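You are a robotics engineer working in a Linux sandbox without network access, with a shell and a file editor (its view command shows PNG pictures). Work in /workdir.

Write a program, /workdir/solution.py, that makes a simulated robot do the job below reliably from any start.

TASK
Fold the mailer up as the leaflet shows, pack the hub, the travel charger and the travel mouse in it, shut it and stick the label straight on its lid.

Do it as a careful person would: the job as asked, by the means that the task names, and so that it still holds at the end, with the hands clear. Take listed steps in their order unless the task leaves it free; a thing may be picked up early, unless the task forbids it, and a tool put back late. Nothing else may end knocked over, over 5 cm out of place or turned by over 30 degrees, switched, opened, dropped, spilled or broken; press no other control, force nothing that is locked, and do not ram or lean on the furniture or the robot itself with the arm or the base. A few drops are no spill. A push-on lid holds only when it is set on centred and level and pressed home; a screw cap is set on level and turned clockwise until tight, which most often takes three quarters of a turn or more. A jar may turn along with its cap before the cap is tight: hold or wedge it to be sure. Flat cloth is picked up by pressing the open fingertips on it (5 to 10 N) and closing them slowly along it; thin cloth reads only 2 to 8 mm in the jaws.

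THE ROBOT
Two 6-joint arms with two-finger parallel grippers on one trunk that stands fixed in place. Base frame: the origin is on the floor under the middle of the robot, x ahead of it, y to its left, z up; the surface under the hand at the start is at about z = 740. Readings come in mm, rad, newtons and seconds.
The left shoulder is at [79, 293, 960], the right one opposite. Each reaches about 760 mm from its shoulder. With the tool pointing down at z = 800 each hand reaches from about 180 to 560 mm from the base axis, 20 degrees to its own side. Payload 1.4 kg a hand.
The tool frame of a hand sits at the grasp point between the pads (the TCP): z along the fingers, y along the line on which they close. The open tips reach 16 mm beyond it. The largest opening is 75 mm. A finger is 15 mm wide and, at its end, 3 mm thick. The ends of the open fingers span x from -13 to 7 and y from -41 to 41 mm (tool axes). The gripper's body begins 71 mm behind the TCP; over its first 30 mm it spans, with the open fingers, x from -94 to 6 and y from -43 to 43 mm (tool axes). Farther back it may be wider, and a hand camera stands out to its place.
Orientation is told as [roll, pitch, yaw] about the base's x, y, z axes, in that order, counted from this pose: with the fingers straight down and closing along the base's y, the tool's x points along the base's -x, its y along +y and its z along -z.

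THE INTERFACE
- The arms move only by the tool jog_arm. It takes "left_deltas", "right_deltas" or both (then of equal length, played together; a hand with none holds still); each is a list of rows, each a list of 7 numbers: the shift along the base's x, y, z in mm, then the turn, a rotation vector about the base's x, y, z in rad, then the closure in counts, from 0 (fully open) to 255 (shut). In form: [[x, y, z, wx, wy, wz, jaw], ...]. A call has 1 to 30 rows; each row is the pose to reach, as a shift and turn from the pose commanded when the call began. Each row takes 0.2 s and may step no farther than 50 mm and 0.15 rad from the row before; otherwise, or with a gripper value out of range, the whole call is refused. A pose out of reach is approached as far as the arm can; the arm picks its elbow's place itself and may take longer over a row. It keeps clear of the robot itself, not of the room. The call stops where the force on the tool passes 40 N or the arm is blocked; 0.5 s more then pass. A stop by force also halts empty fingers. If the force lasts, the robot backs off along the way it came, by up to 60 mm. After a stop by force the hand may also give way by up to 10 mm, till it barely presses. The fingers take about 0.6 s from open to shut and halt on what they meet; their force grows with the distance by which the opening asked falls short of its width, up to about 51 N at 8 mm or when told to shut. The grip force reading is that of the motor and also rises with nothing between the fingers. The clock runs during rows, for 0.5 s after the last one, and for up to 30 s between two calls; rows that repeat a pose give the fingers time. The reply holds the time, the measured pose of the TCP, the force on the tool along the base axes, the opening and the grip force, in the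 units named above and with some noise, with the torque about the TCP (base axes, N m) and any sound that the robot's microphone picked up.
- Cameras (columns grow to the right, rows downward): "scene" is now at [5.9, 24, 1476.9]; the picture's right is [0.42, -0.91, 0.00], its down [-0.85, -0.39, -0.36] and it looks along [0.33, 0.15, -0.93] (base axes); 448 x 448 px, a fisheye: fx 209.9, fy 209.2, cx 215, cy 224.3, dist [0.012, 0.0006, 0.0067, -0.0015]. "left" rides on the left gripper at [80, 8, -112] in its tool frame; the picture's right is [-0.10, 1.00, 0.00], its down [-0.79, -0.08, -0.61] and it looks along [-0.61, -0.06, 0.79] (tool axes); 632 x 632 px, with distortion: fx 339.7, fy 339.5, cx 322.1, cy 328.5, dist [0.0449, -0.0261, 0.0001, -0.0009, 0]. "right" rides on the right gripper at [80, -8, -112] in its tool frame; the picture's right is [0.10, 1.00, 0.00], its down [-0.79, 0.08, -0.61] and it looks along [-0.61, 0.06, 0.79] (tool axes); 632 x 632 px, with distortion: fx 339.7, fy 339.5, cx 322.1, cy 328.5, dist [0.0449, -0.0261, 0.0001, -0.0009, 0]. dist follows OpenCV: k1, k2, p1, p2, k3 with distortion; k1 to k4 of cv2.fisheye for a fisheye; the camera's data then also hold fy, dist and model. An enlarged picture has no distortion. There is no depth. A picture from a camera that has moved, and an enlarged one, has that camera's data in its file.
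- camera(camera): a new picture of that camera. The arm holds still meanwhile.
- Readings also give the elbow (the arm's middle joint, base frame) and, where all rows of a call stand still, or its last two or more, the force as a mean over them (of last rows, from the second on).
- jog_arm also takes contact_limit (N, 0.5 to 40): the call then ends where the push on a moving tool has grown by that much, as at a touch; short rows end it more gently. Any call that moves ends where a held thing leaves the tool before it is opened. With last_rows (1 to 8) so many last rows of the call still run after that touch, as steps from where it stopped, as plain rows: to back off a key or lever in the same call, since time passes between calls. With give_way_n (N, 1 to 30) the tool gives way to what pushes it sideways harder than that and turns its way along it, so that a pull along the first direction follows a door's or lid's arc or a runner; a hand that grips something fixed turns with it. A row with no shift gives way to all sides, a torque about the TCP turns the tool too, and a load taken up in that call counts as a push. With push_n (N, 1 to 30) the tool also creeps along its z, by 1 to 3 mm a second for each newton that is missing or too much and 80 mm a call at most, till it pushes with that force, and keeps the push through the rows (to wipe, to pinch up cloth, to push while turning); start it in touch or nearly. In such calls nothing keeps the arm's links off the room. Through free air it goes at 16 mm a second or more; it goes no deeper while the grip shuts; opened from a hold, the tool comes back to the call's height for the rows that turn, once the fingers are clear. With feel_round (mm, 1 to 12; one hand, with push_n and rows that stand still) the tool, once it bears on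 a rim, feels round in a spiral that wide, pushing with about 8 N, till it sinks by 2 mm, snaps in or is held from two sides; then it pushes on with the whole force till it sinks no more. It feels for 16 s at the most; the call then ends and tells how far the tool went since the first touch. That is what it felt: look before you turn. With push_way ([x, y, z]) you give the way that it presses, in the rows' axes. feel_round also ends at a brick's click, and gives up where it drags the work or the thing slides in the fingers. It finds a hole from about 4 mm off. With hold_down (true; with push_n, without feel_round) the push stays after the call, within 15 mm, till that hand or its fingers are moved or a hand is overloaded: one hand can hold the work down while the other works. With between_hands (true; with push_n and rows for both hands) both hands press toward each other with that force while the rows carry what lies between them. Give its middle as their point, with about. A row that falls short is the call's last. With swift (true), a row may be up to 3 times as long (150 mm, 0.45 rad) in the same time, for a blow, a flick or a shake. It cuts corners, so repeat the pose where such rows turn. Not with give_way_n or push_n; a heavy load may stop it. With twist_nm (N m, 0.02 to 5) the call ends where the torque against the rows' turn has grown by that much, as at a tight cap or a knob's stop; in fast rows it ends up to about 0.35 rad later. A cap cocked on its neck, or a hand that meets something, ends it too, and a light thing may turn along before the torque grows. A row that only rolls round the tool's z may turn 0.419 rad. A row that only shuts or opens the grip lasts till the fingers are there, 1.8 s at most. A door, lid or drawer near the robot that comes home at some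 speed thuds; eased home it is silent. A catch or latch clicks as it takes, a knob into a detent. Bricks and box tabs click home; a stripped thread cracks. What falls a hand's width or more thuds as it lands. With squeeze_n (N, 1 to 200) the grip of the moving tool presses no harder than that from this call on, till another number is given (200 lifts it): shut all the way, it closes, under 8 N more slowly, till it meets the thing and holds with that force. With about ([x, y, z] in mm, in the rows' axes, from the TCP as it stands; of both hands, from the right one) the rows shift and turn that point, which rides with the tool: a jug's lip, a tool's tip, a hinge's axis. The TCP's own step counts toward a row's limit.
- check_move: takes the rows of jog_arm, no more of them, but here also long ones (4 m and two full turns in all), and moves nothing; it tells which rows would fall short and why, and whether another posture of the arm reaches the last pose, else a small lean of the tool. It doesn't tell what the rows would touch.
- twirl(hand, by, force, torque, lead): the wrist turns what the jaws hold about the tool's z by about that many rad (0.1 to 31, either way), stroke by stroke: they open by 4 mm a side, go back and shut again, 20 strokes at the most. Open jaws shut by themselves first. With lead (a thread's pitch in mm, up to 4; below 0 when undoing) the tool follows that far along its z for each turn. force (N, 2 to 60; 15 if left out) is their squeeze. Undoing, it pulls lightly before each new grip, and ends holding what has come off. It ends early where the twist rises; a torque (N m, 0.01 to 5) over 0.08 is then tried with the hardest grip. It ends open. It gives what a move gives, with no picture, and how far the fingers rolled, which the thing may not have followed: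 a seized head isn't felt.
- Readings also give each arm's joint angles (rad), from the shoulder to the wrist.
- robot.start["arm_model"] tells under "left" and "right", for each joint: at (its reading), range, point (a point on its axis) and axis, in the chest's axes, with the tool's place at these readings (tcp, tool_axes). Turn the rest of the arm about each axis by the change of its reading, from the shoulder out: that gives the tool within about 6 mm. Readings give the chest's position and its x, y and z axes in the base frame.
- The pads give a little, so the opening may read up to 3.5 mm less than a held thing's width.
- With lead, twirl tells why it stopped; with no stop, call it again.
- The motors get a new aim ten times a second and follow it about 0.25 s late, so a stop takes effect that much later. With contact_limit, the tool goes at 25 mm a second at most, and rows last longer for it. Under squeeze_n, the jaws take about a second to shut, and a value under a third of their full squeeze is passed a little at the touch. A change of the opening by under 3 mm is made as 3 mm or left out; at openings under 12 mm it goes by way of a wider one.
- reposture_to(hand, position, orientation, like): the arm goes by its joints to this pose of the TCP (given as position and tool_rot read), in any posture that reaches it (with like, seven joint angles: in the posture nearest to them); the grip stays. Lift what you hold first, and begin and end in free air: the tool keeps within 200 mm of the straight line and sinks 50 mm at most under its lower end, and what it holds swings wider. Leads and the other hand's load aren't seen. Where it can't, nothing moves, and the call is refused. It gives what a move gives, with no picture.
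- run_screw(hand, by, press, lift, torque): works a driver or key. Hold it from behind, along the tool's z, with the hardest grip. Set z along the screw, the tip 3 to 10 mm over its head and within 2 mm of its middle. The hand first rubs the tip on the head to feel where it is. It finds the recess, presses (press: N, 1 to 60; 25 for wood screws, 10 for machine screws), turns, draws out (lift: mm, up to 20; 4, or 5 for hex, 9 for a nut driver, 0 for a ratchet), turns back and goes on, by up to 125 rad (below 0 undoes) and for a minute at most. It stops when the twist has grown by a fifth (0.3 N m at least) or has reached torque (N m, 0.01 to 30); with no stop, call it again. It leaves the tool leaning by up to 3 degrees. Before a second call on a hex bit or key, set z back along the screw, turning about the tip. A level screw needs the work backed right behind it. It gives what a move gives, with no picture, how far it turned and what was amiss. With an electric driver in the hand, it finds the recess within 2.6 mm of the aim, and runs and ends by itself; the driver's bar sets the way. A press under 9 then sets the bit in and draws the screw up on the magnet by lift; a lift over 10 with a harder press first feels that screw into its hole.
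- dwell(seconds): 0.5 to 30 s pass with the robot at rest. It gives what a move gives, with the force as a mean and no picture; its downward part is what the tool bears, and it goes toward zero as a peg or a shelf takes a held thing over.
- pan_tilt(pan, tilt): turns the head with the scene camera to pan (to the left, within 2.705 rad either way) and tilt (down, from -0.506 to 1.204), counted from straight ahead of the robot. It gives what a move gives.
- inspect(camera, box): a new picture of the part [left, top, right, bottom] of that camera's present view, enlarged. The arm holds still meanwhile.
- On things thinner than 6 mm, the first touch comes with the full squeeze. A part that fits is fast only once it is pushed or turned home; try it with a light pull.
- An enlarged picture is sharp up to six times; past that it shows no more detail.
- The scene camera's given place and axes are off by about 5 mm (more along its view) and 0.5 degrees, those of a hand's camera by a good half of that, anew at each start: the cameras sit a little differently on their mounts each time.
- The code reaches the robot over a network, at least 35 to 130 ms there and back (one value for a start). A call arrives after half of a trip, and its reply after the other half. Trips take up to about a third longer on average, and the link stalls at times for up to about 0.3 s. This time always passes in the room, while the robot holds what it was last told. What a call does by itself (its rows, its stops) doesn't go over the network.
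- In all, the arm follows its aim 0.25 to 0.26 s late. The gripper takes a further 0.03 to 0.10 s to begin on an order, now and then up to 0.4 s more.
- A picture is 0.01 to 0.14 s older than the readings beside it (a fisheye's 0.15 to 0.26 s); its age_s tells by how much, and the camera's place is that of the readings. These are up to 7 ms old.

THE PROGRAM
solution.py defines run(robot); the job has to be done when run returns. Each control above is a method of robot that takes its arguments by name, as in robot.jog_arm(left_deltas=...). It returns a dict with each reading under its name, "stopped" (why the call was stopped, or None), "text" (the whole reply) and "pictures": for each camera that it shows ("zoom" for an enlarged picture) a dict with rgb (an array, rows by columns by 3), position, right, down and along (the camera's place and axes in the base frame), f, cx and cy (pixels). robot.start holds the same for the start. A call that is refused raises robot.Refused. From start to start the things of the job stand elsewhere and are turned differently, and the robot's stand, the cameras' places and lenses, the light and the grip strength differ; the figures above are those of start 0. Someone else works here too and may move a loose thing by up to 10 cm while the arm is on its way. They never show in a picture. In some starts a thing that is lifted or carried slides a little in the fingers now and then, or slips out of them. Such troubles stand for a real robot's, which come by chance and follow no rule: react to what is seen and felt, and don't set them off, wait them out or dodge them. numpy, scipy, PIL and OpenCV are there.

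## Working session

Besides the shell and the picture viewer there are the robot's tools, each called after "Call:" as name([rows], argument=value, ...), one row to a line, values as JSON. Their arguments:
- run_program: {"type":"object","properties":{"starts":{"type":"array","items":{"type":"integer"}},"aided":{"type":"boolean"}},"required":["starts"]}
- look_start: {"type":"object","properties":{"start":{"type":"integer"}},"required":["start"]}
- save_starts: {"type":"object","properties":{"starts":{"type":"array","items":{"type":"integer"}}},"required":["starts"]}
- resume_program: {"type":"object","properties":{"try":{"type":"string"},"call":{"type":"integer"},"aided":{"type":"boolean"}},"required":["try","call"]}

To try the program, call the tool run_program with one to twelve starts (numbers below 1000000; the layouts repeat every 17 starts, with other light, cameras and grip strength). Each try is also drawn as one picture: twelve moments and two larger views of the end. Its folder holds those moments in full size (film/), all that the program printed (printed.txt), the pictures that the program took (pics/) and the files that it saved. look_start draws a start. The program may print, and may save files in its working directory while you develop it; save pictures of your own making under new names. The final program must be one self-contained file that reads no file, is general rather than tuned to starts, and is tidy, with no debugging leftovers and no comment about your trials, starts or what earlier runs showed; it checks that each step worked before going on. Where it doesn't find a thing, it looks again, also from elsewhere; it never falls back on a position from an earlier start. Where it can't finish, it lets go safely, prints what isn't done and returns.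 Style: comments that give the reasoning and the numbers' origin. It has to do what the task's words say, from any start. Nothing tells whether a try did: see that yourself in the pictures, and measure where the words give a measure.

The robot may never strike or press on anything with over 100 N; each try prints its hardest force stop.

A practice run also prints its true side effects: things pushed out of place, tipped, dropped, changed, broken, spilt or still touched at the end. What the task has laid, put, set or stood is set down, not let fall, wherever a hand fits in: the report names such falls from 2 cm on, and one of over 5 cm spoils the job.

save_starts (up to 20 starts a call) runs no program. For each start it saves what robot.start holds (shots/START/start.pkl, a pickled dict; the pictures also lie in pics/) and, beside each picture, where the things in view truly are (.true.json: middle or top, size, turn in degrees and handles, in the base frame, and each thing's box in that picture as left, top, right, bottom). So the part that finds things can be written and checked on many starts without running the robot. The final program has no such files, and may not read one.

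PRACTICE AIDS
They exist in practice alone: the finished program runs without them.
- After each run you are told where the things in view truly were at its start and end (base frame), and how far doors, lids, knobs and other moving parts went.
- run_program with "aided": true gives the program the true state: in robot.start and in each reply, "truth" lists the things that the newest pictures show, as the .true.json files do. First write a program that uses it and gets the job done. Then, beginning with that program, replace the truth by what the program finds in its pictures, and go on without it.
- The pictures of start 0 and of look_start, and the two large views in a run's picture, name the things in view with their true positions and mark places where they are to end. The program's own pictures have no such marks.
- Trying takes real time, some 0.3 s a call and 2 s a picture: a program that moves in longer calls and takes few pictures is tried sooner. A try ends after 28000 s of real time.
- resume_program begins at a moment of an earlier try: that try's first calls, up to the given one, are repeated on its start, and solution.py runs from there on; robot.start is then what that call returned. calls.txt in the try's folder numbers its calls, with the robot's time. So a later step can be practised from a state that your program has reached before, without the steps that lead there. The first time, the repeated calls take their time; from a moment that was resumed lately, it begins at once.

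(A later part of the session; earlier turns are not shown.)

Call:
run_program(starts=[63,67,61,65,64,66,60,56,59,55], aided=true)

```text
start 63: the program ran to its end; ended at 843 s after 758 calls; force stops 0; side effects: none; picture: runs/090_start63/film.png
truly, at the start (base frame, mm): mailer middle [415.0, -124.0, 741.0], turned -105.0 degrees; hub middle [381.0, 288.0, 748.0], turned -59.0 degrees; mailer inside top [419.0, -125.0, 743.0], turned -105.0 degrees; travel charger middle [250.0, -357.0, 751.0], turned 58.0 degrees; travel mouse middle [288.0, 62.0, 752.0], turned 178.0 degrees; label middle [432.0, -462.0, 815.0], turned -102.0 degrees; mailer right outer wall middle [382.0, -252.0, 741.0], turned to -0.0 degrees (shut 90.0, open 0.0); mailer right wall top middle [373.0, -283.0, 741.0], turned to 0.0 degrees (shut 90.0, open 0.0); mailer right inner wall middle [365.0, -313.0, 741.0], turned to 0.0 degrees (shut 90.0, open 0.0); mailer right front ear middle [303.0, -224.0, 741.0], turned to -0.0 degrees (shut 90.0, open 0.0); mailer left front ear middle [366.0, 18.0, 741.0], turned to -0.0 degrees (shut 90.0, open 0.0); mailer right back ear middle [464.0, -267.0, 741.0], turned to 0.0 degrees (shut 90.0, open 0.0); mailer front wall middle [333.0, -103.0, 741.0], turned to 0.0 degrees (shut 90.0, open 0.0); mailer back wall middle [498.0, -146.0, 741.0], turned to -0.0 degrees (shut 90.0, open 0.0); mailer left outer wall middle [449.0, 3.0, 741.0], turned to -0.0 degrees (shut 90.0, open 0.0); mailer left wall top middle [457.0, 34.0, 741.0], turned to 0.0 degrees (shut 90.0, open 0.0)
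truly, at the end (base frame, mm): mailer middle [197.0, -10.0, 742.0], turned -93.0 degrees; hub middle [385.0, 348.0, 748.0], turned 9.0 degrees; mailer inside top [201.0, -11.0, 743.0], turned -93.0 degrees; travel charger middle [257.0, -372.0, 751.0], turned 30.0 degrees; travel mouse middle [548.0, 204.0, 752.0], turned -140.0 degrees; label middle [432.0, -462.0, 815.0], turned -102.0 degrees; orange clip caddy middle [240.0, 300.0, 759.0], turned -84.0 degrees; label feeder middle [469.0, -469.0, 777.0], turned -102.0 degrees; mailer right inner wall middle [187.0, -205.0, 742.0], turned to 0.2 degrees (shut 90.0, open 0.0); mailer left inner wall middle [208.0, 184.0, 742.0], turned to 0.0 degrees (shut 90.0, open 0.0); mailer right wall top middle [189.0, -174.0, 742.0], turned to -0.0 degrees (shut 90.0, open 0.0); mailer left wall top middle [206.0, 153.0, 742.0], turned to -0.0 degrees (shut 90.0, open 0.0); mailer right outer wall middle [190.0, -142.0, 742.0], turned to 0.0 degrees (shut 90.0, open 0.0); mailer right back ear middle [274.0, -140.0, 742.0], turned to 0.0 degrees (shut 90.0, open 0.0); mailer left outer wall middle [205.0, 121.0, 742.0], turned to 0.0 degrees (shut 90.0, open 0.0); grooved post middle [495.0, 750.0, 876.0], turned -90.0 degrees
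truly, parts that move: mailer right outer wall turns from 90 (shut) to 0 (open) degrees: -0 at the start, -0.1 to 0.1 on the way, 0 at the end; mailer right wall top turns from 90 (shut) to 0 (open) degrees: 0 at the start, -0.2 to 0.1 on the way, -0 at the end; mailer right inner wall turns from 90 (shut) to 0 (open) degrees: 0 at the start, 0 to 0.3 on the way, 0.2 at the end; mailer right front ear turns from 90 (shut) to 0 (open) degrees: -0 at the start, -0 to -0 on the way, 0 at the end; mailer left front ear turns from 90 (shut) to 0 (open) degrees: -0 at the start, -0 to 0.9 on the way, 0.8 at the end; mailer right back ear turns from 90 (shut) to 0 (open) degrees: 0 at the start, 0 to 0.3 on the way, 0 at the end; mailer front wall turns from 90 (shut) to 0 (open) degrees: 0 at the start, 0 to 0 on the way, 0 at the end; mailer back wall turns from 90 (shut) to 0 (open) degrees: -0 at the start, -0 to 0.2 on the way, 0 at the end
Trying again, as the blank doesn't slide to its place.
Trying again, as the blank doesn't slide to its place.

start 67: the program ran to its end; ended at 961 s after 576 calls; force stops 0; side effects: kit label on the floor; kit mouse on the floor; kit hub on the floor; kit charger on the floor; picture: runs/090_start67/film.png
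truly, at the start (base frame, mm): mailer middle [478.0, -76.0, 741.0], turned -122.0 degrees; hub middle [546.0, 299.0, 748.0], turned -76.0 degrees; mailer inside top [482.0, -78.0, 743.0], turned -122.0 degrees; travel charger middle [448.0, -389.0, 751.0], turned 128.0 degrees; travel mouse middle [392.0, 235.0, 752.0], turned 4.0 degrees; label middle [644.0, -365.0, 815.0], turned -122.0 degrees; mailer right front ear middle [341.0, -138.0, 741.0], turned to -0.0 degrees (shut 90.0, open 0.0); mailer right outer wall middle [408.0, -188.0, 741.0], turned to -0.0 degrees (shut 90.0, open 0.0); mailer right wall top middle [392.0, -215.0, 741.0], turned to 0.0 degrees (shut 90.0, open 0.0); mailer right inner wall middle [375.0, -242.0, 741.0], turned to 0.0 degrees (shut 90.0, open 0.0); mailer right back ear middle [483.0, -226.0, 741.0], turned to 0.0 degrees (shut 90.0, open 0.0); mailer front wall middle [406.0, -31.0, 741.0], turned to 0.0 degrees (shut 90.0, open 0.0); mailer left front ear middle [473.0, 74.0, 741.0], turned to -0.0 degrees (shut 90.0, open 0.0); mailer back wall middle [551.0, -121.0, 741.0], turned to -0.0 degrees (shut 90.0, open 0.0); mailer right lid wing middle [562.0, -261.0, 741.0], turned to 0.0 degrees (shut 90.0, open 0.0); orange clip caddy middle [390.0, 350.0, 759.0], turned -84.0 degrees
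truly, at the end (base frame, mm): mailer middle [478.0, -497.0, 135.0], turned 79.0 degrees; mailer inside top [482.0, -498.0, 134.0], turned 79.0 degrees; travel charger middle [459.0, -507.0, 35.0], turned 164.0 degrees; travel mouse middle [408.0, -549.0, 13.0], turned -103.0 degrees; orange clip caddy middle [390.0, 350.0, 759.0], turned -84.0 degrees
truly, parts that move: mailer right front ear turns from 90 (shut) to 0 (open) degrees: -0 at the start, -19.7 to 156.4 on the way, 89.5 at the end; mailer right outer wall turns from 90 (shut) to 0 (open) degrees: -0 at the start, -0 to 90.5 on the way, 89.6 at the end; mailer right wall top turns from 90 (shut) to 0 (open) degrees: 0 at the start, -0.2 to 99.3 on the way, 80.2 at the end; mailer right inner wall turns from 90 (shut) to 0 (open) degrees: 0 at the start, 0 to 106.6 on the way, 99 at the end; mailer right back ear turns from 90 (shut) to 0 (open) degrees: 0 at the start, -5 to 141.3 on the way, 89.5 at the end; mailer front wall turns from 90 (shut) to 0 (open) degrees: 0 at the start, -0.1 to 152.5 on the way, 89.2 at the end; mailer left front ear turns from 90 (shut) to 0 (open) degrees: -0 at the start, -43.3 to 147.6 on the way, 89.5 at the end; mailer back wall turns from 90 (shut) to 0 (open) degrees: -0 at the start, -0.5 to 91.4 on the way, 90.9 at the end
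Trying again, as a move ended early (out of reach).
Trying again, as the mailer isn't to be seen as it should be.

start 61: the program ran to its end; ended at 921 s after 507 calls; force stops 0; side effects: none; picture: runs/090_start61/film.png
truly, at the start (base frame, mm): mailer middle [463.0, -139.0, 741.0], turned 34.0 degrees; hub middle [600.0, 290.0, 748.0], turned -77.0 degrees; mailer inside top [461.0, -135.0, 743.0], turned 34.0 degrees; travel charger middle [447.0, -354.0, 751.0], turned 97.0 degrees; travel mouse middle [408.0, 263.0, 752.0], turned 101.0 degrees; label middle [676.0, -366.0, 815.0], turned -73.0 degrees; mailer tuck flap middle [324.0, 67.0, 741.0], turned to -0.0 degrees (shut 90.0, open 0.0); mailer lid middle [369.0, 1.0, 741.0], turned to -0.0 degrees (shut 90.0, open 0.0); mailer right lid wing middle [462.0, 65.0, 741.0], turned to 0.0 degrees (shut 90.0, open 0.0); mailer left lid wing middle [275.0, -61.0, 741.0], turned to 0.0 degrees (shut 90.0, open 0.0); mailer back wall middle [416.0, -68.0, 741.0], turned to -0.0 degrees (shut 90.0, open 0.0); mailer right back ear middle [520.0, 0.0, 741.0], turned to 0.0 degrees (shut 90.0, open 0.0); mailer left back ear middle [313.0, -139.0, 741.0], turned to 0.0 degrees (shut 90.0, open 0.0); orange clip caddy middle [390.0, 350.0, 759.0], turned -84.0 degrees; mailer left inner wall middle [301.0, -248.0, 741.0], turned to 0.0 degrees (shut 90.0, open 0.0); mailer right outer wall middle [573.0, -65.0, 741.0], turned to -0.0 degrees (shut 90.0, open 0.0)
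truly, at the end (base frame, mm): mailer middle [337.0, -10.0, 741.0], turned -92.0 degrees; travel charger middle [321.0, -55.0, 754.0], turned 89.0 degrees; label middle [338.0, -27.0, 801.0], turned -88.0 degrees; mailer left wall top middle [339.0, 91.0, 799.0], turned to 79.9 degrees (shut 90.0, open 0.0); mailer right wall top middle [334.0, -110.0, 799.0], turned to 81.4 degrees (shut 90.0, open 0.0); mailer left front ear middle [307.0, 91.0, 769.0], turned to 89.5 degrees (shut 90.0, open 0.0); mailer left outer wall middle [339.0, 94.0, 770.0], turned to 89.6 degrees (shut 90.0, open 0.0); mailer left lid wing middle [338.0, 82.0, 778.0], turned to 90.9 degrees (shut 90.0, open 0.0); mailer left inner wall middle [339.0, 87.0, 772.0], turned to 99.2 degrees (shut 90.0, open 0.0); mailer right outer wall middle [334.0, -113.0, 770.0], turned to 89.6 degrees (shut 90.0, open 0.0); mailer right front ear middle [302.0, -109.0, 769.0], turned to 89.5 degrees (shut 90.0, open 0.0); mailer right lid wing middle [333.0, -101.0, 778.0], turned to 90.1 degrees (shut 90.0, open 0.0); mailer right inner wall middle [334.0, -106.0, 772.0], turned to 97.8 degrees (shut 90.0, open 0.0); orange clip caddy middle [390.0, 350.0, 759.0], turned -84.0 degrees; mailer lid middle [337.0, -10.0, 799.0], turned to 87.9 degrees (shut 90.0, open 0.0); mailer tuck flap middle [283.0, -8.0, 775.0], turned to 91.7 degrees (shut 90.0, open 0.0)
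truly, parts that move: mailer tuck flap turns from 90 (shut) to 0 (open) degrees: -0 at the start, -0.4 to 112.2 on the way, 91.7 at the end; mailer lid turns from 90 (shut) to 0 (open) degrees: -0 at the start, -23.5 to 88.4 on the way, 87.9 at the end; mailer right lid wing turns from 90 (shut) to 0 (open) degrees: 0 at the start, -3.3 to 154.4 on the way, 90.1 at the end; mailer left lid wing turns from 90 (shut) to 0 (open) degrees: 0 at the start, 0 to 153.4 on the way, 90.9 at the end; mailer back wall turns from 90 (shut) to 0 (open) degrees: -0 at the start, -0.3 to 91.4 on the way, 91.3 at the end; mailer right back ear turns from 90 (shut) to 0 (open) degrees: 0 at the start, -1 to 141.6 on the way, 89.5 at the end; mailer left back ear turns from 90 (shut) to 0 (open) degrees: 0 at the start, -5.1 to 141.6 on the way, 89.5 at the end; mailer left inner wall turns from 90 (shut) to 0 (open) degrees: 0 at the start, 0 to 101 on the way, 99.2 at the end

start 65: the program ran to its end; ended at 1088 s after 643 calls; force stops 0; side effects: none; picture: runs/090_start65/film.png
truly, at the start (base frame, mm): mailer middle [370.0, -189.0, 741.0], turned -98.0 degrees; hub middle [529.0, 223.0, 748.0], turned -122.0 degrees; mailer inside top [373.0, -190.0, 743.0], turned -98.0 degrees; travel charger middle [465.0, -383.0, 751.0], turned 99.0 degrees; travel mouse middle [532.0, 74.0, 752.0], turned -38.0 degrees; label middle [628.0, -420.0, 815.0], turned -96.0 degrees; mailer right outer wall middle [351.0, -320.0, 741.0], turned to -0.0 degrees (shut 90.0, open 0.0); mailer right wall top middle [347.0, -351.0, 741.0], turned to 0.0 degrees (shut 90.0, open 0.0); mailer right inner wall middle [343.0, -382.0, 741.0], turned to 0.0 degrees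 (shut 90.0, open 0.0); mailer right back ear middle [435.0, -324.0, 741.0], turned to 0.0 degrees (shut 90.0, open 0.0); mailer right front ear middle [269.0, -301.0, 741.0], turned to -0.0 degrees (shut 90.0, open 0.0); orange clip caddy middle [290.0, 250.0, 759.0], turned -84.0 degrees; mailer back wall middle [454.0, -201.0, 741.0], turned to -0.0 degrees (shut 90.0, open 0.0); mailer front wall middle [286.0, -177.0, 741.0], turned to 0.0 degrees (shut 90.0, open 0.0); mailer right lid wing middle [522.0, -324.0, 741.0], turned to 0.0 degrees (shut 90.0, open 0.0); mailer lid middle [536.0, -212.0, 741.0], turned to -0.0 degrees (shut 90.0, open 0.0)
truly, at the end (base frame, mm): mailer middle [334.0, 4.0, 741.0], turned -86.0 degrees; travel mouse middle [338.0, 49.0, 755.0], turned -89.0 degrees; label middle [347.0, -9.0, 801.0], turned -104.0 degrees; orange clip caddy middle [290.0, 250.0, 759.0], turned -84.0 degrees; mailer left wall top middle [327.0, 104.0, 799.0], turned to 79.9 degrees (shut 90.0, open 0.0); mailer left outer wall middle [327.0, 107.0, 770.0], turned to 89.6 degrees (shut 90.0, open 0.0); mailer left inner wall middle [327.0, 100.0, 772.0], turned to 99.2 degrees (shut 90.0, open 0.0); mailer left lid wing middle [327.0, 94.0, 778.0], turned to 92.3 degrees (shut 90.0, open 0.0); mailer lid middle [335.0, 4.0, 799.0], turned to 87.9 degrees (shut 90.0, open 0.0); mailer tuck flap middle [280.0, 0.0, 775.0], turned to 91.7 degrees (shut 90.0, open 0.0); mailer front wall middle [278.0, 0.0, 770.0], turned to 89.1 degrees (shut 90.0, open 0.0); mailer back wall middle [390.0, 8.0, 770.0], turned to 91.3 degrees (shut 90.0, open 0.0); mailer right lid wing middle [340.0, -88.0, 778.0], turned to 91.4 degrees (shut 90.0, open 0.0); mailer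 right wall top middle [342.0, -96.0, 799.0], turned to 81.1 degrees (shut 90.0, open 0.0); mailer right inner wall middle [341.0, -93.0, 772.0], turned to 98.0 degrees (shut 90.0, open 0.0); mailer right outer wall middle [342.0, -100.0, 770.0], turned to 89.6 degrees (shut 90.0, open 0.0)
truly, parts that move: mailer right outer wall turns from 90 (shut) to 0 (open) degrees: -0 at the start, -0 to 90.5 on the way, 89.6 at the end; mailer right wall top turns from 90 (shut) to 0 (open) degrees: 0 at the start, -0.2 to 98.1 on the way, 81.1 at the end; mailer right inner wall turns from 90 (shut) to 0 (open) degrees: 0 at the start, 0 to 108.5 on the way, 98 at the end; mailer right back ear turns from 90 (shut) to 0 (open) degrees: 0 at the start, -1.1 to 140.2 on the way, 89.5 at the end; mailer right front ear turns from 90 (shut) to 0 (open) degrees: -0 at the start, -30.4 to 149.8 on the way, 89.5 at the end; mailer back wall turns from 90 (shut) to 0 (open) degrees: -0 at the start, -0.6 to 91.4 on the way, 91.3 at the end; mailer front wall turns from 90 (shut) to 0 (open) degrees: 0 at the start, 0 to 149.1 on the way, 89.1 at the end; mailer right lid wing turns from 90 (shut) to 0 (open) degrees: 0 at the start, -2.2 to 153.6 on the way, 91.4 at the end
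Trying again, as a move ended early (out of reach).
Trying again, as the label isn't straight on the lid.

start 64: the program ran to its end; ended at 1022 s after 579 calls; force stops 0; side effects: none; picture: runs/090_start64/film.png
truly, at the start (base frame, mm): mailer middle [428.0, 73.0, 741.0], turned -68.0 degrees; hub middle [637.0, 309.0, 748.0], turned -99.0 degrees; mailer inside top [431.0, 74.0, 743.0], turned -68.0 degrees; travel charger middle [435.0, -226.0, 751.0], turned -64.0 degrees; travel mouse middle [484.0, 335.0, 752.0], turned 107.0 degrees; label middle [588.0, -209.0, 815.0], turned -124.0 degrees; mailer left inner wall middle [354.0, 253.0, 741.0], turned to 0.0 degrees (shut 90.0, open 0.0); mailer left wall top middle [366.0, 224.0, 741.0], turned to 0.0 degrees (shut 90.0, open 0.0); mailer left outer wall middle [378.0, 195.0, 741.0], turned to -0.0 degrees (shut 90.0, open 0.0); mailer left front ear middle [303.0, 157.0, 741.0], turned to -0.0 degrees (shut 90.0, open 0.0); mailer left back ear middle [458.0, 220.0, 741.0], turned to 0.0 degrees (shut 90.0, open 0.0); mailer front wall middle [349.0, 41.0, 741.0], turned to 0.0 degrees (shut 90.0, open 0.0); orange clip caddy middle [340.0, 450.0, 759.0], turned -84.0 degrees; mailer left lid wing middle [542.0, 241.0, 741.0], turned to 0.0 degrees (shut 90.0, open 0.0); mailer back wall middle [507.0, 105.0, 741.0], turned to -0.0 degrees (shut 90.0, open 0.0); mailer lid middle [584.0, 136.0, 741.0], turned to -0.0 degrees (shut 90.0, open 0.0)
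truly, at the end (base frame, mm): mailer middle [349.0, -156.0, 741.0], turned -123.0 degrees; label middle [349.0, -170.0, 802.0], turned -120.0 degrees; mailer right wall top middle [295.0, -241.0, 799.0], turned to 81.1 degrees (shut 90.0, open 0.0); mailer right lid wing middle [299.0, -233.0, 778.0], turned to 91.3 degrees (shut 90.0, open 0.0); mailer lid middle [349.0, -156.0, 799.0], turned to 87.9 degrees (shut 90.0, open 0.0); mailer right inner wall middle [297.0, -237.0, 772.0], turned to 98.1 degrees (shut 90.0, open 0.0); mailer right outer wall middle [293.0, -243.0, 770.0], turned to 89.6 degrees (shut 90.0, open 0.0); mailer right front ear middle [268.0, -223.0, 769.0], turned to 89.5 degrees (shut 90.0, open 0.0); mailer back wall middle [396.0, -186.0, 770.0], turned to 91.2 degrees (shut 90.0, open 0.0); mailer tuck flap middle [304.0, -127.0, 775.0], turned to 91.6 degrees (shut 90.0, open 0.0); mailer front wall middle [301.0, -125.0, 770.0], turned to 89.2 degrees (shut 90.0, open 0.0); mailer left wall top middle [403.0, -72.0, 799.0], turned to 79.8 degrees (shut 90.0, open 0.0); mailer left lid wing middle [398.0, -78.0, 778.0], turned to 88.8 degrees (shut 90.0, open 0.0); mailer left inner wall middle [401.0, -75.0, 772.0], turned to 99.4 degrees (shut 90.0, open 0.0); mailer left outer wall middle [405.0, -69.0, 770.0], turned to 89.6 degrees (shut 90.0, open 0.0); mailer left front ear middle [376.0, -55.0, 769.0], turned to 89.5 degrees (shut 90.0, open 0.0)
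truly, parts that move: mailer left inner wall turns from 90 (shut) to 0 (open) degrees: 0 at the start, 0 to 107.9 on the way, 99.4 at the end; mailer left wall top turns from 90 (shut) to 0 (open) degrees: 0 at the start, -0.2 to 97.9 on the way, 79.8 at the end; mailer left outer wall turns from 90 (shut) to 0 (open) degrees: -0 at the start, -0 to 90.4 on the way, 89.6 at the end; mailer left front ear turns from 90 (shut) to 0 (open) degrees: -0 at the start, -18 to 142.3 on the way, 89.5 at the end; mailer left back ear turns from 90 (shut) to 0 (open) degrees: 0 at the start, -1 to 142.3 on the way, 89.5 at the end; mailer front wall turns from 90 (shut) to 0 (open) degrees: 0 at the start, -1.2 to 144.4 on the way, 89.2 at the end; mailer left lid wing turns from 90 (shut) to 0 (open) degrees: 0 at the start, 0 to 148.9 on the way, 88.8 at the end; mailer back wall turns from 90 (shut) to 0 (open) degrees: -0 at the start, -0.5 to 91.4 on the way, 91.2 at the end

start 66: the program ran to its end; ended at 1133 s after 653 calls; force stops 0; side effects: none; picture: runs/090_start66/film.png
truly, at the start (base frame, mm): mailer middle [440.0, -98.0, 741.0], turned 162.0 degrees; hub middle [528.0, 287.0, 748.0], turned 153.0 degrees; mailer inside top [439.0, -102.0, 743.0], turned 162.0 degrees; travel charger middle [486.0, -411.0, 751.0], turned 11.0 degrees; travel mouse middle [326.0, 215.0, 752.0], turned -22.0 degrees; label middle [600.0, -354.0, 815.0], turned -86.0 degrees; mailer right inner wall middle [255.0, -38.0, 741.0], turned to 0.0 degrees (shut 90.0, open 0.0); mailer right front ear middle [347.0, 20.0, 741.0], turned to -0.0 degrees (shut 90.0, open 0.0); mailer right wall top middle [284.0, -48.0, 741.0], turned to 0.0 degrees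 (shut 90.0, open 0.0); mailer right outer wall middle [315.0, -58.0, 741.0], turned to -0.0 degrees (shut 90.0, open 0.0); mailer right back ear middle [296.0, -140.0, 741.0], turned to 0.0 degrees (shut 90.0, open 0.0); mailer front wall middle [466.0, -18.0, 741.0], turned to 0.0 degrees (shut 90.0, open 0.0); mailer tuck flap middle [364.0, -335.0, 741.0], turned to -0.0 degrees (shut 90.0, open 0.0); mailer back wall middle [414.0, -180.0, 741.0], turned to -0.0 degrees (shut 90.0, open 0.0); mailer right lid wing middle [281.0, -225.0, 741.0], turned to 0.0 degrees (shut 90.0, open 0.0); orange clip caddy middle [290.0, 350.0, 759.0], turned -84.0 degrees
truly, at the end (base frame, mm): travel charger middle [336.0, -54.0, 754.0], turned 90.0 degrees; travel mouse middle [360.0, 35.0, 755.0], turned -93.0 degrees; label middle [369.0, -24.0, 801.0], turned -79.0 degrees; mailer left wall top middle [354.0, 93.0, 799.0], turned to 80.0 degrees (shut 90.0, open 0.0); mailer left front ear middle [322.0, 94.0, 769.0], turned to 89.5 degrees (shut 90.0, open 0.0); mailer left outer wall middle [354.0, 97.0, 770.0], turned to 89.6 degrees (shut 90.0, open 0.0); mailer left lid wing middle [353.0, 84.0, 778.0], turned to 92.2 degrees (shut 90.0, open 0.0); mailer left inner wall middle [354.0, 90.0, 772.0], turned to 99.1 degrees (shut 90.0, open 0.0); orange clip caddy middle [290.0, 350.0, 759.0], turned -84.0 degrees; mailer lid middle [354.0, -7.0, 799.0], turned to 87.9 degrees (shut 90.0, open 0.0); mailer tuck flap middle [299.0, -6.0, 775.0], turned to 91.7 degrees (shut 90.0, open 0.0); mailer front wall middle [296.0, -6.0, 770.0], turned to 89.1 degrees (shut 90.0, open 0.0); mailer back wall middle [409.0, -7.0, 770.0], turned to 91.3 degrees (shut 90.0,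 open 0.0); mailer right lid wing middle [352.0, -99.0, 778.0], turned to 90.4 degrees (shut 90.0, open 0.0); mailer right wall top middle [353.0, -107.0, 799.0], turned to 81.2 degrees (shut 90.0, open 0.0); mailer right inner wall middle [353.0, -103.0, 772.0], turned to 98.0 degrees (shut 90.0, open 0.0)
truly, parts that move: mailer right inner wall turns from 90 (shut) to 0 (open) degrees: 0 at the start, 0 to 109 on the way, 98 at the end; mailer right front ear turns from 90 (shut) to 0 (open) degrees: -0 at the start, -28 to 158.8 on the way, 89.5 at the end; mailer right wall top turns from 90 (shut) to 0 (open) degrees: 0 at the start, -0.1 to 99.3 on the way, 81.2 at the end; mailer right outer wall turns from 90 (shut) to 0 (open) degrees: -0 at the start, -0 to 90.5 on the way, 89.6 at the end; mailer right back ear turns from 90 (shut) to 0 (open) degrees: 0 at the start, -1 to 145.1 on the way, 89.5 at the end; mailer front wall turns from 90 (shut) to 0 (open) degrees: 0 at the start, -1.1 to 148.4 on the way, 89.1 at the end; mailer tuck flap turns from 90 (shut) to 0 (open) degrees: -0 at the start, -0.4 to 113.2 on the way, 91.7 at the end; mailer back wall turns from 90 (shut) to 0 (open) degrees: -0 at the start, -1.3 to 91.4 on the way, 91.3 at the end
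Trying again, as the label isn't straight on the lid.
Trying again, as the label isn't straight on the lid.

start 60: the program ran to its end; ended at 982 s after 607 calls; force stops 0; side effects: none; picture: runs/090_start60/film.png
truly, at the start (base frame, mm): mailer middle [388.0, -196.0, 741.0], turned -109.0 degrees; hub middle [471.0, 413.0, 748.0], turned -112.0 degrees; mailer inside top [392.0, -197.0, 743.0], turned -109.0 degrees; travel charger middle [336.0, -501.0, 751.0], turned -22.0 degrees; travel mouse middle [318.0, 129.0, 752.0], turned 85.0 degrees; label middle [508.0, -458.0, 815.0], turned -121.0 degrees; mailer right front ear middle [268.0, -286.0, 741.0], turned to -0.0 degrees (shut 90.0, open 0.0); mailer right outer wall middle [344.0, -320.0, 741.0], turned to -0.0 degrees (shut 90.0, open 0.0); mailer right wall top middle [334.0, -350.0, 741.0], turned to 0.0 degrees (shut 90.0, open 0.0); mailer front wall middle [308.0, -168.0, 741.0], turned to 0.0 degrees (shut 90.0, open 0.0); mailer right inner wall middle [324.0, -380.0, 741.0], turned to 0.0 degrees (shut 90.0, open 0.0); mailer left front ear middle [350.0, -50.0, 741.0], turned to -0.0 degrees (shut 90.0, open 0.0); mailer right back ear middle [426.0, -341.0, 741.0], turned to 0.0 degrees (shut 90.0, open 0.0); mailer back wall middle [468.0, -224.0, 741.0], turned to -0.0 degrees (shut 90.0, open 0.0); mailer left outer wall middle [431.0, -71.0, 741.0], turned to -0.0 degrees (shut 90.0, open 0.0); mailer left wall top middle [442.0, -41.0, 741.0], turned to 0.0 degrees (shut 90.0, open 0.0)
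truly, at the end (base frame, mm): mailer middle [348.0, -125.0, 741.0], turned -144.0 degrees; label middle [345.0, -147.0, 801.0], turned -132.0 degrees; mailer left wall top middle [430.0, -66.0, 799.0], turned to 82.1 degrees (shut 90.0, open 0.0); mailer lid middle [349.0, -125.0, 799.0], turned to 87.9 degrees (shut 90.0, open 0.0); mailer left inner wall middle [427.0, -69.0, 771.0], turned to 97.1 degrees (shut 90.0, open 0.0); mailer left outer wall middle [432.0, -64.0, 770.0], turned to 89.6 degrees (shut 90.0, open 0.0); mailer tuck flap middle [317.0, -81.0, 775.0], turned to 91.6 degrees (shut 90.0, open 0.0); mailer front wall middle [315.0, -79.0, 770.0], turned to 89.2 degrees (shut 90.0, open 0.0); mailer back wall middle [381.0, -170.0, 770.0], turned to 91.2 degrees (shut 90.0, open 0.0); mailer right lid wing middle [273.0, -179.0, 778.0], turned to 88.8 degrees (shut 90.0, open 0.0); mailer right wall top middle [267.0, -184.0, 799.0], turned to 80.5 degrees (shut 90.0, open 0.0); mailer right inner wall middle [270.0, -182.0, 772.0], turned to 98.7 degrees (shut 90.0, open 0.0); mailer right front ear middle [249.0, -158.0, 769.0], turned to 89.5 degrees (shut 90.0, open 0.0); mailer right outer wall middle [265.0, -186.0, 770.0], turned to 89.6 degrees (shut 90.0, open 0.0); label feeder middle [518.0, -479.0, 777.0], turned -109.0 degrees; orange clip caddy middle [290.0, 300.0, 759.0], turned -84.0 degrees
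truly, parts that move: mailer right front ear turns from 90 (shut) to 0 (open) degrees: -0 at the start, -28.3 to 145 on the way, 89.5 at the end; mailer right outer wall turns from 90 (shut) to 0 (open) degrees: -0 at the start, -0 to 90.5 on the way, 89.6 at the end; mailer right wall top turns from 90 (shut) to 0 (open) degrees: 0 at the start, -0.1 to 98.4 on the way, 80.5 at the end; mailer front wall turns from 90 (shut) to 0 (open) degrees: 0 at the start, -0.8 to 148.5 on the way, 89.2 at the end; mailer right inner wall turns from 90 (shut) to 0 (open) degrees: 0 at the start, 0 to 106 on the way, 98.7 at the end; mailer left front ear turns from 90 (shut) to 0 (open) degrees: -0 at the start, -12.3 to 149.3 on the way, 89.5 at the end; mailer right back ear turns from 90 (shut) to 0 (open) degrees: 0 at the start, -1 to 143.5 on the way, 89.5 at the end; mailer back wall turns from 90 (shut) to 0 (open) degrees: -0 at the start, -1.5 to 91.4 on the way, 91.2 at the end
Trying again, as a move ended early (out of reach).
Trying again, as a move ended early (out of reach).

start 56: the program ran to its end; ended at 744 s after 449 calls; force stops 0; side effects: none; picture: runs/090_start56/film.png
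truly, at the start (base frame, mm): mailer middle [480.0, 81.0, 741.0], turned 146.0 degrees; hub middle [422.0, 402.0, 748.0], turned 172.0 degrees; mailer inside top [477.0, 78.0, 743.0], turned 146.0 degrees; travel charger middle [316.0, -321.0, 751.0], turned -165.0 degrees; travel mouse middle [503.0, 289.0, 752.0], turned 77.0 degrees; label middle [515.0, -237.0, 815.0], turned -97.0 degrees; mailer right lid wing middle [292.0, 2.0, 741.0], turned to 0.0 degrees (shut 90.0, open 0.0); mailer tuck flap middle [342.0, -126.0, 741.0], turned to -0.0 degrees (shut 90.0, open 0.0); mailer right inner wall middle [317.0, 189.0, 741.0], turned to 0.0 degrees (shut 90.0, open 0.0); mailer right wall top middle [343.0, 172.0, 741.0], turned to 0.0 degrees (shut 90.0, open 0.0); mailer lid middle [386.0, -59.0, 741.0], turned to -0.0 degrees (shut 90.0, open 0.0); mailer right outer wall middle [370.0, 154.0, 741.0], turned to -0.0 degrees (shut 90.0, open 0.0); mailer right front ear middle [422.0, 220.0, 741.0], turned to -0.0 degrees (shut 90.0, open 0.0); mailer right back ear middle [329.0, 80.0, 741.0], turned to 0.0 degrees (shut 90.0, open 0.0); mailer back wall middle [432.0, 10.0, 741.0], turned to -0.0 degrees (shut 90.0, open 0.0); orange clip caddy middle [290.0, 400.0, 759.0], turned -84.0 degrees
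truly, at the end (base frame, mm): mailer middle [349.0, -110.0, 742.0], turned -95.0 degrees; hub middle [422.0, 402.0, 748.0], turned 172.0 degrees; mailer inside top [353.0, -110.0, 743.0], turned -95.0 degrees; travel charger middle [370.0, -441.0, 751.0], turned -156.0 degrees; travel mouse middle [513.0, 461.0, 752.0], turned 67.0 degrees; label middle [515.0, -237.0, 815.0], turned -97.0 degrees; orange clip caddy middle [290.0, 400.0, 759.0], turned -84.0 degrees; mailer right inner wall middle [332.0, -298.0, 761.0], turned to -0.5 degrees (shut 90.0, open 0.0); mailer right lid wing middle [400.0, -226.0, 854.0], turned to 22.2 degrees (shut 90.0, open 0.0); mailer right front ear middle [279.0, -229.0, 769.0], turned to 8.4 degrees (shut 90.0, open 0.0); mailer right wall top middle [334.0, -272.0, 744.0], turned to 34.9 degrees (shut 90.0, open 0.0); mailer right outer wall middle [337.0, -241.0, 742.0], turned to -0.0 degrees (shut 90.0, open 0.0); mailer right back ear middle [376.0, -214.0, 772.0], turned to 87.4 degrees (shut 90.0, open 0.0); mailer tuck flap middle [423.0, -116.0, 932.0], turned to -0.2 degrees (shut 90.0, open 0.0); mailer lid middle [418.0, -116.0, 853.0], turned to 5.6 degrees (shut 90.0, open 0.0); mailer front wall middle [286.0, -104.0, 769.0], turned to 76.2 degrees (shut 90.0, open 0.0)
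truly, parts that move: mailer right lid wing turns from 90 (shut) to 0 (open) degrees: 0 at the start, -0.3 to 22.2 on the way, 22.2 at the end; mailer tuck flap turns from 90 (shut) to 0 (open) degrees: -0 at the start, -0.2 to 1.2 on the way, -0.2 at the end; mailer right inner wall turns from 90 (shut) to 0 (open) degrees: 0 at the start, -0.5 to 13.8 on the way, -0.5 at the end; mailer right wall top turns from 90 (shut) to 0 (open) degrees: 0 at the start, -0.1 to 35.3 on the way, 34.9 at the end; mailer lid turns from 90 (shut) to 0 (open) degrees: -0 at the start, -1.1 to 19.8 on the way, 5.6 at the end; mailer right outer wall turns from 90 (shut) to 0 (open) degrees: -0 at the start, -2 to 3.8 on the way, -0 at the end; mailer right front ear turns from 90 (shut) to 0 (open) degrees: -0 at the start, -34.2 to 13.6 on the way, 8.4 at the end; mailer right back ear turns from 90 (shut) to 0 (open) degrees: 0 at the start, -1 to 149 on the way, 87.4 at the end
Trying again, as the side wall's tabs didn't click.
Trying again, as the left hand can't reach [408. -27. 782.].

start 59: the program ran to its end; ended at 1051 s after 598 calls; force stops 0; side effects: none; picture: runs/090_start59/film.png
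truly, at the start (base frame, mm): mailer middle [412.0, -159.0, 741.0], turned 19.0 degrees; hub middle [399.0, 338.0, 748.0], turned -67.0 degrees; mailer inside top [410.0, -156.0, 743.0], turned 19.0 degrees; travel charger middle [299.0, -445.0, 751.0], turned -27.0 degrees; travel mouse middle [463.0, 470.0, 752.0], turned 97.0 degrees; label middle [388.0, -397.0, 815.0], turned -81.0 degrees; orange clip caddy middle [290.0, 350.0, 759.0], turned -84.0 degrees; mailer left outer wall middle [287.0, -203.0, 741.0], turned to -0.0 degrees (shut 90.0, open 0.0); mailer left wall top middle [257.0, -213.0, 741.0], turned to 0.0 degrees (shut 90.0, open 0.0); mailer left back ear middle [266.0, -121.0, 741.0], turned to 0.0 degrees (shut 90.0, open 0.0); mailer left inner wall middle [227.0, -223.0, 741.0], turned to 0.0 degrees (shut 90.0, open 0.0); mailer left front ear middle [321.0, -279.0, 741.0], turned to -0.0 degrees (shut 90.0, open 0.0); mailer left lid wing middle [249.0, -36.0, 741.0], turned to 0.0 degrees (shut 90.0, open 0.0); mailer back wall middle [384.0, -79.0, 741.0], turned to -0.0 degrees (shut 90.0, open 0.0); mailer front wall middle [439.0, -239.0, 741.0], turned to 0.0 degrees (shut 90.0, open 0.0); mailer lid middle [356.0, 0.0, 741.0], turned to -0.0 degrees (shut 90.0, open 0.0)
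truly, at the end (base frame, mm): travel charger middle [338.0, -47.0, 754.0], turned -95.0 degrees; travel mouse middle [365.0, 38.0, 755.0], turned 84.0 degrees; label middle [388.0, -397.0, 815.0], turned -81.0 degrees; mailer left wall top middle [368.0, 93.0, 799.0], turned to 81.1 degrees (shut 90.0, open 0.0); mailer left front ear middle [336.0, 96.0, 769.0], turned to 89.5 degrees (shut 90.0, open 0.0); mailer left outer wall middle [368.0, 97.0, 770.0], turned to 89.6 degrees (shut 90.0, open 0.0); mailer left lid wing middle [366.0, 84.0, 778.0], turned to 93.7 degrees (shut 90.0, open 0.0); mailer left inner wall middle [367.0, 90.0, 772.0], turned to 98.1 degrees (shut 90.0, open 0.0); orange clip caddy middle [290.0, 350.0, 759.0], turned -84.0 degrees; mailer tuck flap middle [304.0, -1.0, 775.0], turned to 91.7 degrees (shut 90.0, open 0.0); mailer lid middle [358.0, -6.0, 799.0], turned to 87.9 degrees (shut 90.0, open 0.0); mailer front wall middle [301.0, -1.0, 770.0], turned to 89.1 degrees (shut 90.0, open 0.0); mailer back wall middle [414.0, -12.0, 770.0], turned to 91.3 degrees (shut 90.0, open 0.0); label feeder middle [425.0, -391.0, 777.0], turned -81.0 degrees; mailer right lid wing middle [349.0, -97.0, 778.0], turned to 91.3 degrees (shut 90.0, open 0.0); mailer right wall top middle [349.0, -106.0, 799.0], turned to 80.3 degrees (shut 90.0, open 0.0)
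truly, parts that move: mailer left outer wall turns from 90 (shut) to 0 (open) degrees: -0 at the start, -0.1 to 90.4 on the way, 89.6 at the end; mailer left wall top turns from 90 (shut) to 0 (open) degrees: 0 at the start, -0.2 to 99.2 on the way, 81.1 at the end; mailer left back ear turns from 90 (shut) to 0 (open) degrees: 0 at the start, -4.9 to 142.1 on the way, 89.5 at the end; mailer left inner wall turns from 90 (shut) to 0 (open) degrees: 0 at the start, 0 to 112.2 on the way, 98.1 at the end; mailer left front ear turns from 90 (shut) to 0 (open) degrees: -0 at the start, -13.1 to 155.7 on the way, 89.5 at the end; mailer left lid wing turns from 90 (shut) to 0 (open) degrees: 0 at the start, -2.6 to 157.7 on the way, 93.7 at the end; mailer back wall turns from 90 (shut) to 0 (open) degrees: -0 at the start, -0.5 to 91.4 on the way, 91.3 at the end; mailer front wall turns from 90 (shut) to 0 (open) degrees: 0 at the start, 0 to 148.6 on the way, 89.1 at the end
Trying again, as a move ended early (out of reach).
Trying again, as the label is out of reach.
Trying again, as the label is out of reach.

start 55: the program ran to its end; ended at 928 s after 574 calls; force stops 0; side effects: none; picture: runs/090_start55/film.png
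truly, at the start (base frame, mm): mailer middle [394.0, -4.0, 741.0], turned -104.0 degrees; hub middle [432.0, 314.0, 748.0], turned 101.0 degrees; mailer inside top [397.0, -5.0, 743.0], turned -104.0 degrees; travel charger middle [374.0, -386.0, 751.0], turned -171.0 degrees; travel mouse middle [529.0, 340.0, 752.0], turned -67.0 degrees; label middle [494.0, -256.0, 815.0], turned -119.0 degrees; mailer right front ear middle [282.0, -105.0, 741.0], turned to -0.0 degrees (shut 90.0, open 0.0); mailer right outer wall middle [361.0, -132.0, 741.0], turned to -0.0 degrees (shut 90.0, open 0.0); mailer right wall top middle [354.0, -163.0, 741.0], turned to 0.0 degrees (shut 90.0, open 0.0); mailer right inner wall middle [346.0, -194.0, 741.0], turned to 0.0 degrees (shut 90.0, open 0.0); mailer front wall middle [311.0, 16.0, 741.0], turned to 0.0 degrees (shut 90.0, open 0.0); mailer right back ear middle [444.0, -146.0, 741.0], turned to 0.0 degrees (shut 90.0, open 0.0); mailer back wall middle [476.0, -25.0, 741.0], turned to -0.0 degrees (shut 90.0, open 0.0); mailer left front ear middle [343.0, 137.0, 741.0], turned to -0.0 degrees (shut 90.0, open 0.0); mailer right lid wing middle [531.0, -155.0, 741.0], turned to 0.0 degrees (shut 90.0, open 0.0); mailer left outer wall middle [426.0, 124.0, 741.0], turned to -0.0 degrees (shut 90.0, open 0.0)
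truly, at the end (base frame, mm): travel mouse middle [364.0, 45.0, 755.0], turned -93.0 degrees; label middle [519.0, -271.0, 815.0], turned -144.0 degrees; label feeder middle [513.0, -275.0, 777.0], turned -111.0 degrees; mailer left wall top middle [357.0, 99.0, 799.0], turned to 81.2 degrees (shut 90.0, open 0.0); mailer left outer wall middle [357.0, 103.0, 770.0], turned to 89.6 degrees (shut 90.0, open 0.0); mailer left lid wing middle [356.0, 90.0, 778.0], turned to 92.4 degrees (shut 90.0, open 0.0); mailer left inner wall middle [357.0, 96.0, 772.0], turned to 97.9 degrees (shut 90.0, open 0.0); mailer right wall top middle [358.0, -101.0, 799.0], turned to 80.4 degrees (shut 90.0, open 0.0); mailer right outer wall middle [358.0, -104.0, 770.0], turned to 89.6 degrees (shut 90.0, open 0.0); mailer right inner wall middle [358.0, -97.0, 772.0], turned to 98.7 degrees (shut 90.0, open 0.0); mailer right lid wing middle [357.0, -92.0, 778.0], turned to 91.4 degrees (shut 90.0, open 0.0); orange clip caddy middle [340.0, 400.0, 759.0], turned -84.0 degrees; mailer back wall middle [413.0, -1.0, 770.0], turned to 91.3 degrees (shut 90.0, open 0.0); mailer lid middle [358.0, -1.0, 799.0], turned to 87.8 degrees (shut 90.0, open 0.0); mailer tuck flap middle [303.0, -1.0, 775.0], turned to 91.7 degrees (shut 90.0, open 0.0); mailer front wall middle [301.0, -1.0, 770.0], turned to 89.1 degrees (shut 90.0, open 0.0)
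truly, parts that move: mailer right front ear turns from 90 (shut) to 0 (open) degrees: -0 at the start, -13.8 to 144.1 on the way, 89.5 at the end; mailer right outer wall turns from 90 (shut) to 0 (open) degrees: -0 at the start, -0.1 to 90.5 on the way, 89.6 at the end; mailer right wall top turns from 90 (shut) to 0 (open) degrees: 0 at the start, -0.2 to 99 on the way, 80.4 at the end; mailer right inner wall turns from 90 (shut) to 0 (open) degrees: 0 at the start, 0 to 103.2 on the way, 98.7 at the end; mailer front wall turns from 90 (shut) to 0 (open) degrees: 0 at the start, -1.1 to 149.1 on the way, 89.1 at the end; mailer right back ear turns from 90 (shut) to 0 (open) degrees: 0 at the start, -5.1 to 144.1 on the way, 89.5 at the end; mailer back wall turns from 90 (shut) to 0 (open) degrees: -0 at the start, -1.6 to 91.4 on the way, 91.3 at the end; mailer left front ear turns from 90 (shut) to 0 (open) degrees: -0 at the start, -30.5 to 154.7 on the way, 89.5 at the end
Trying again, as the label isn't on the lid.
Trying again, as the label isn't where it was.
```

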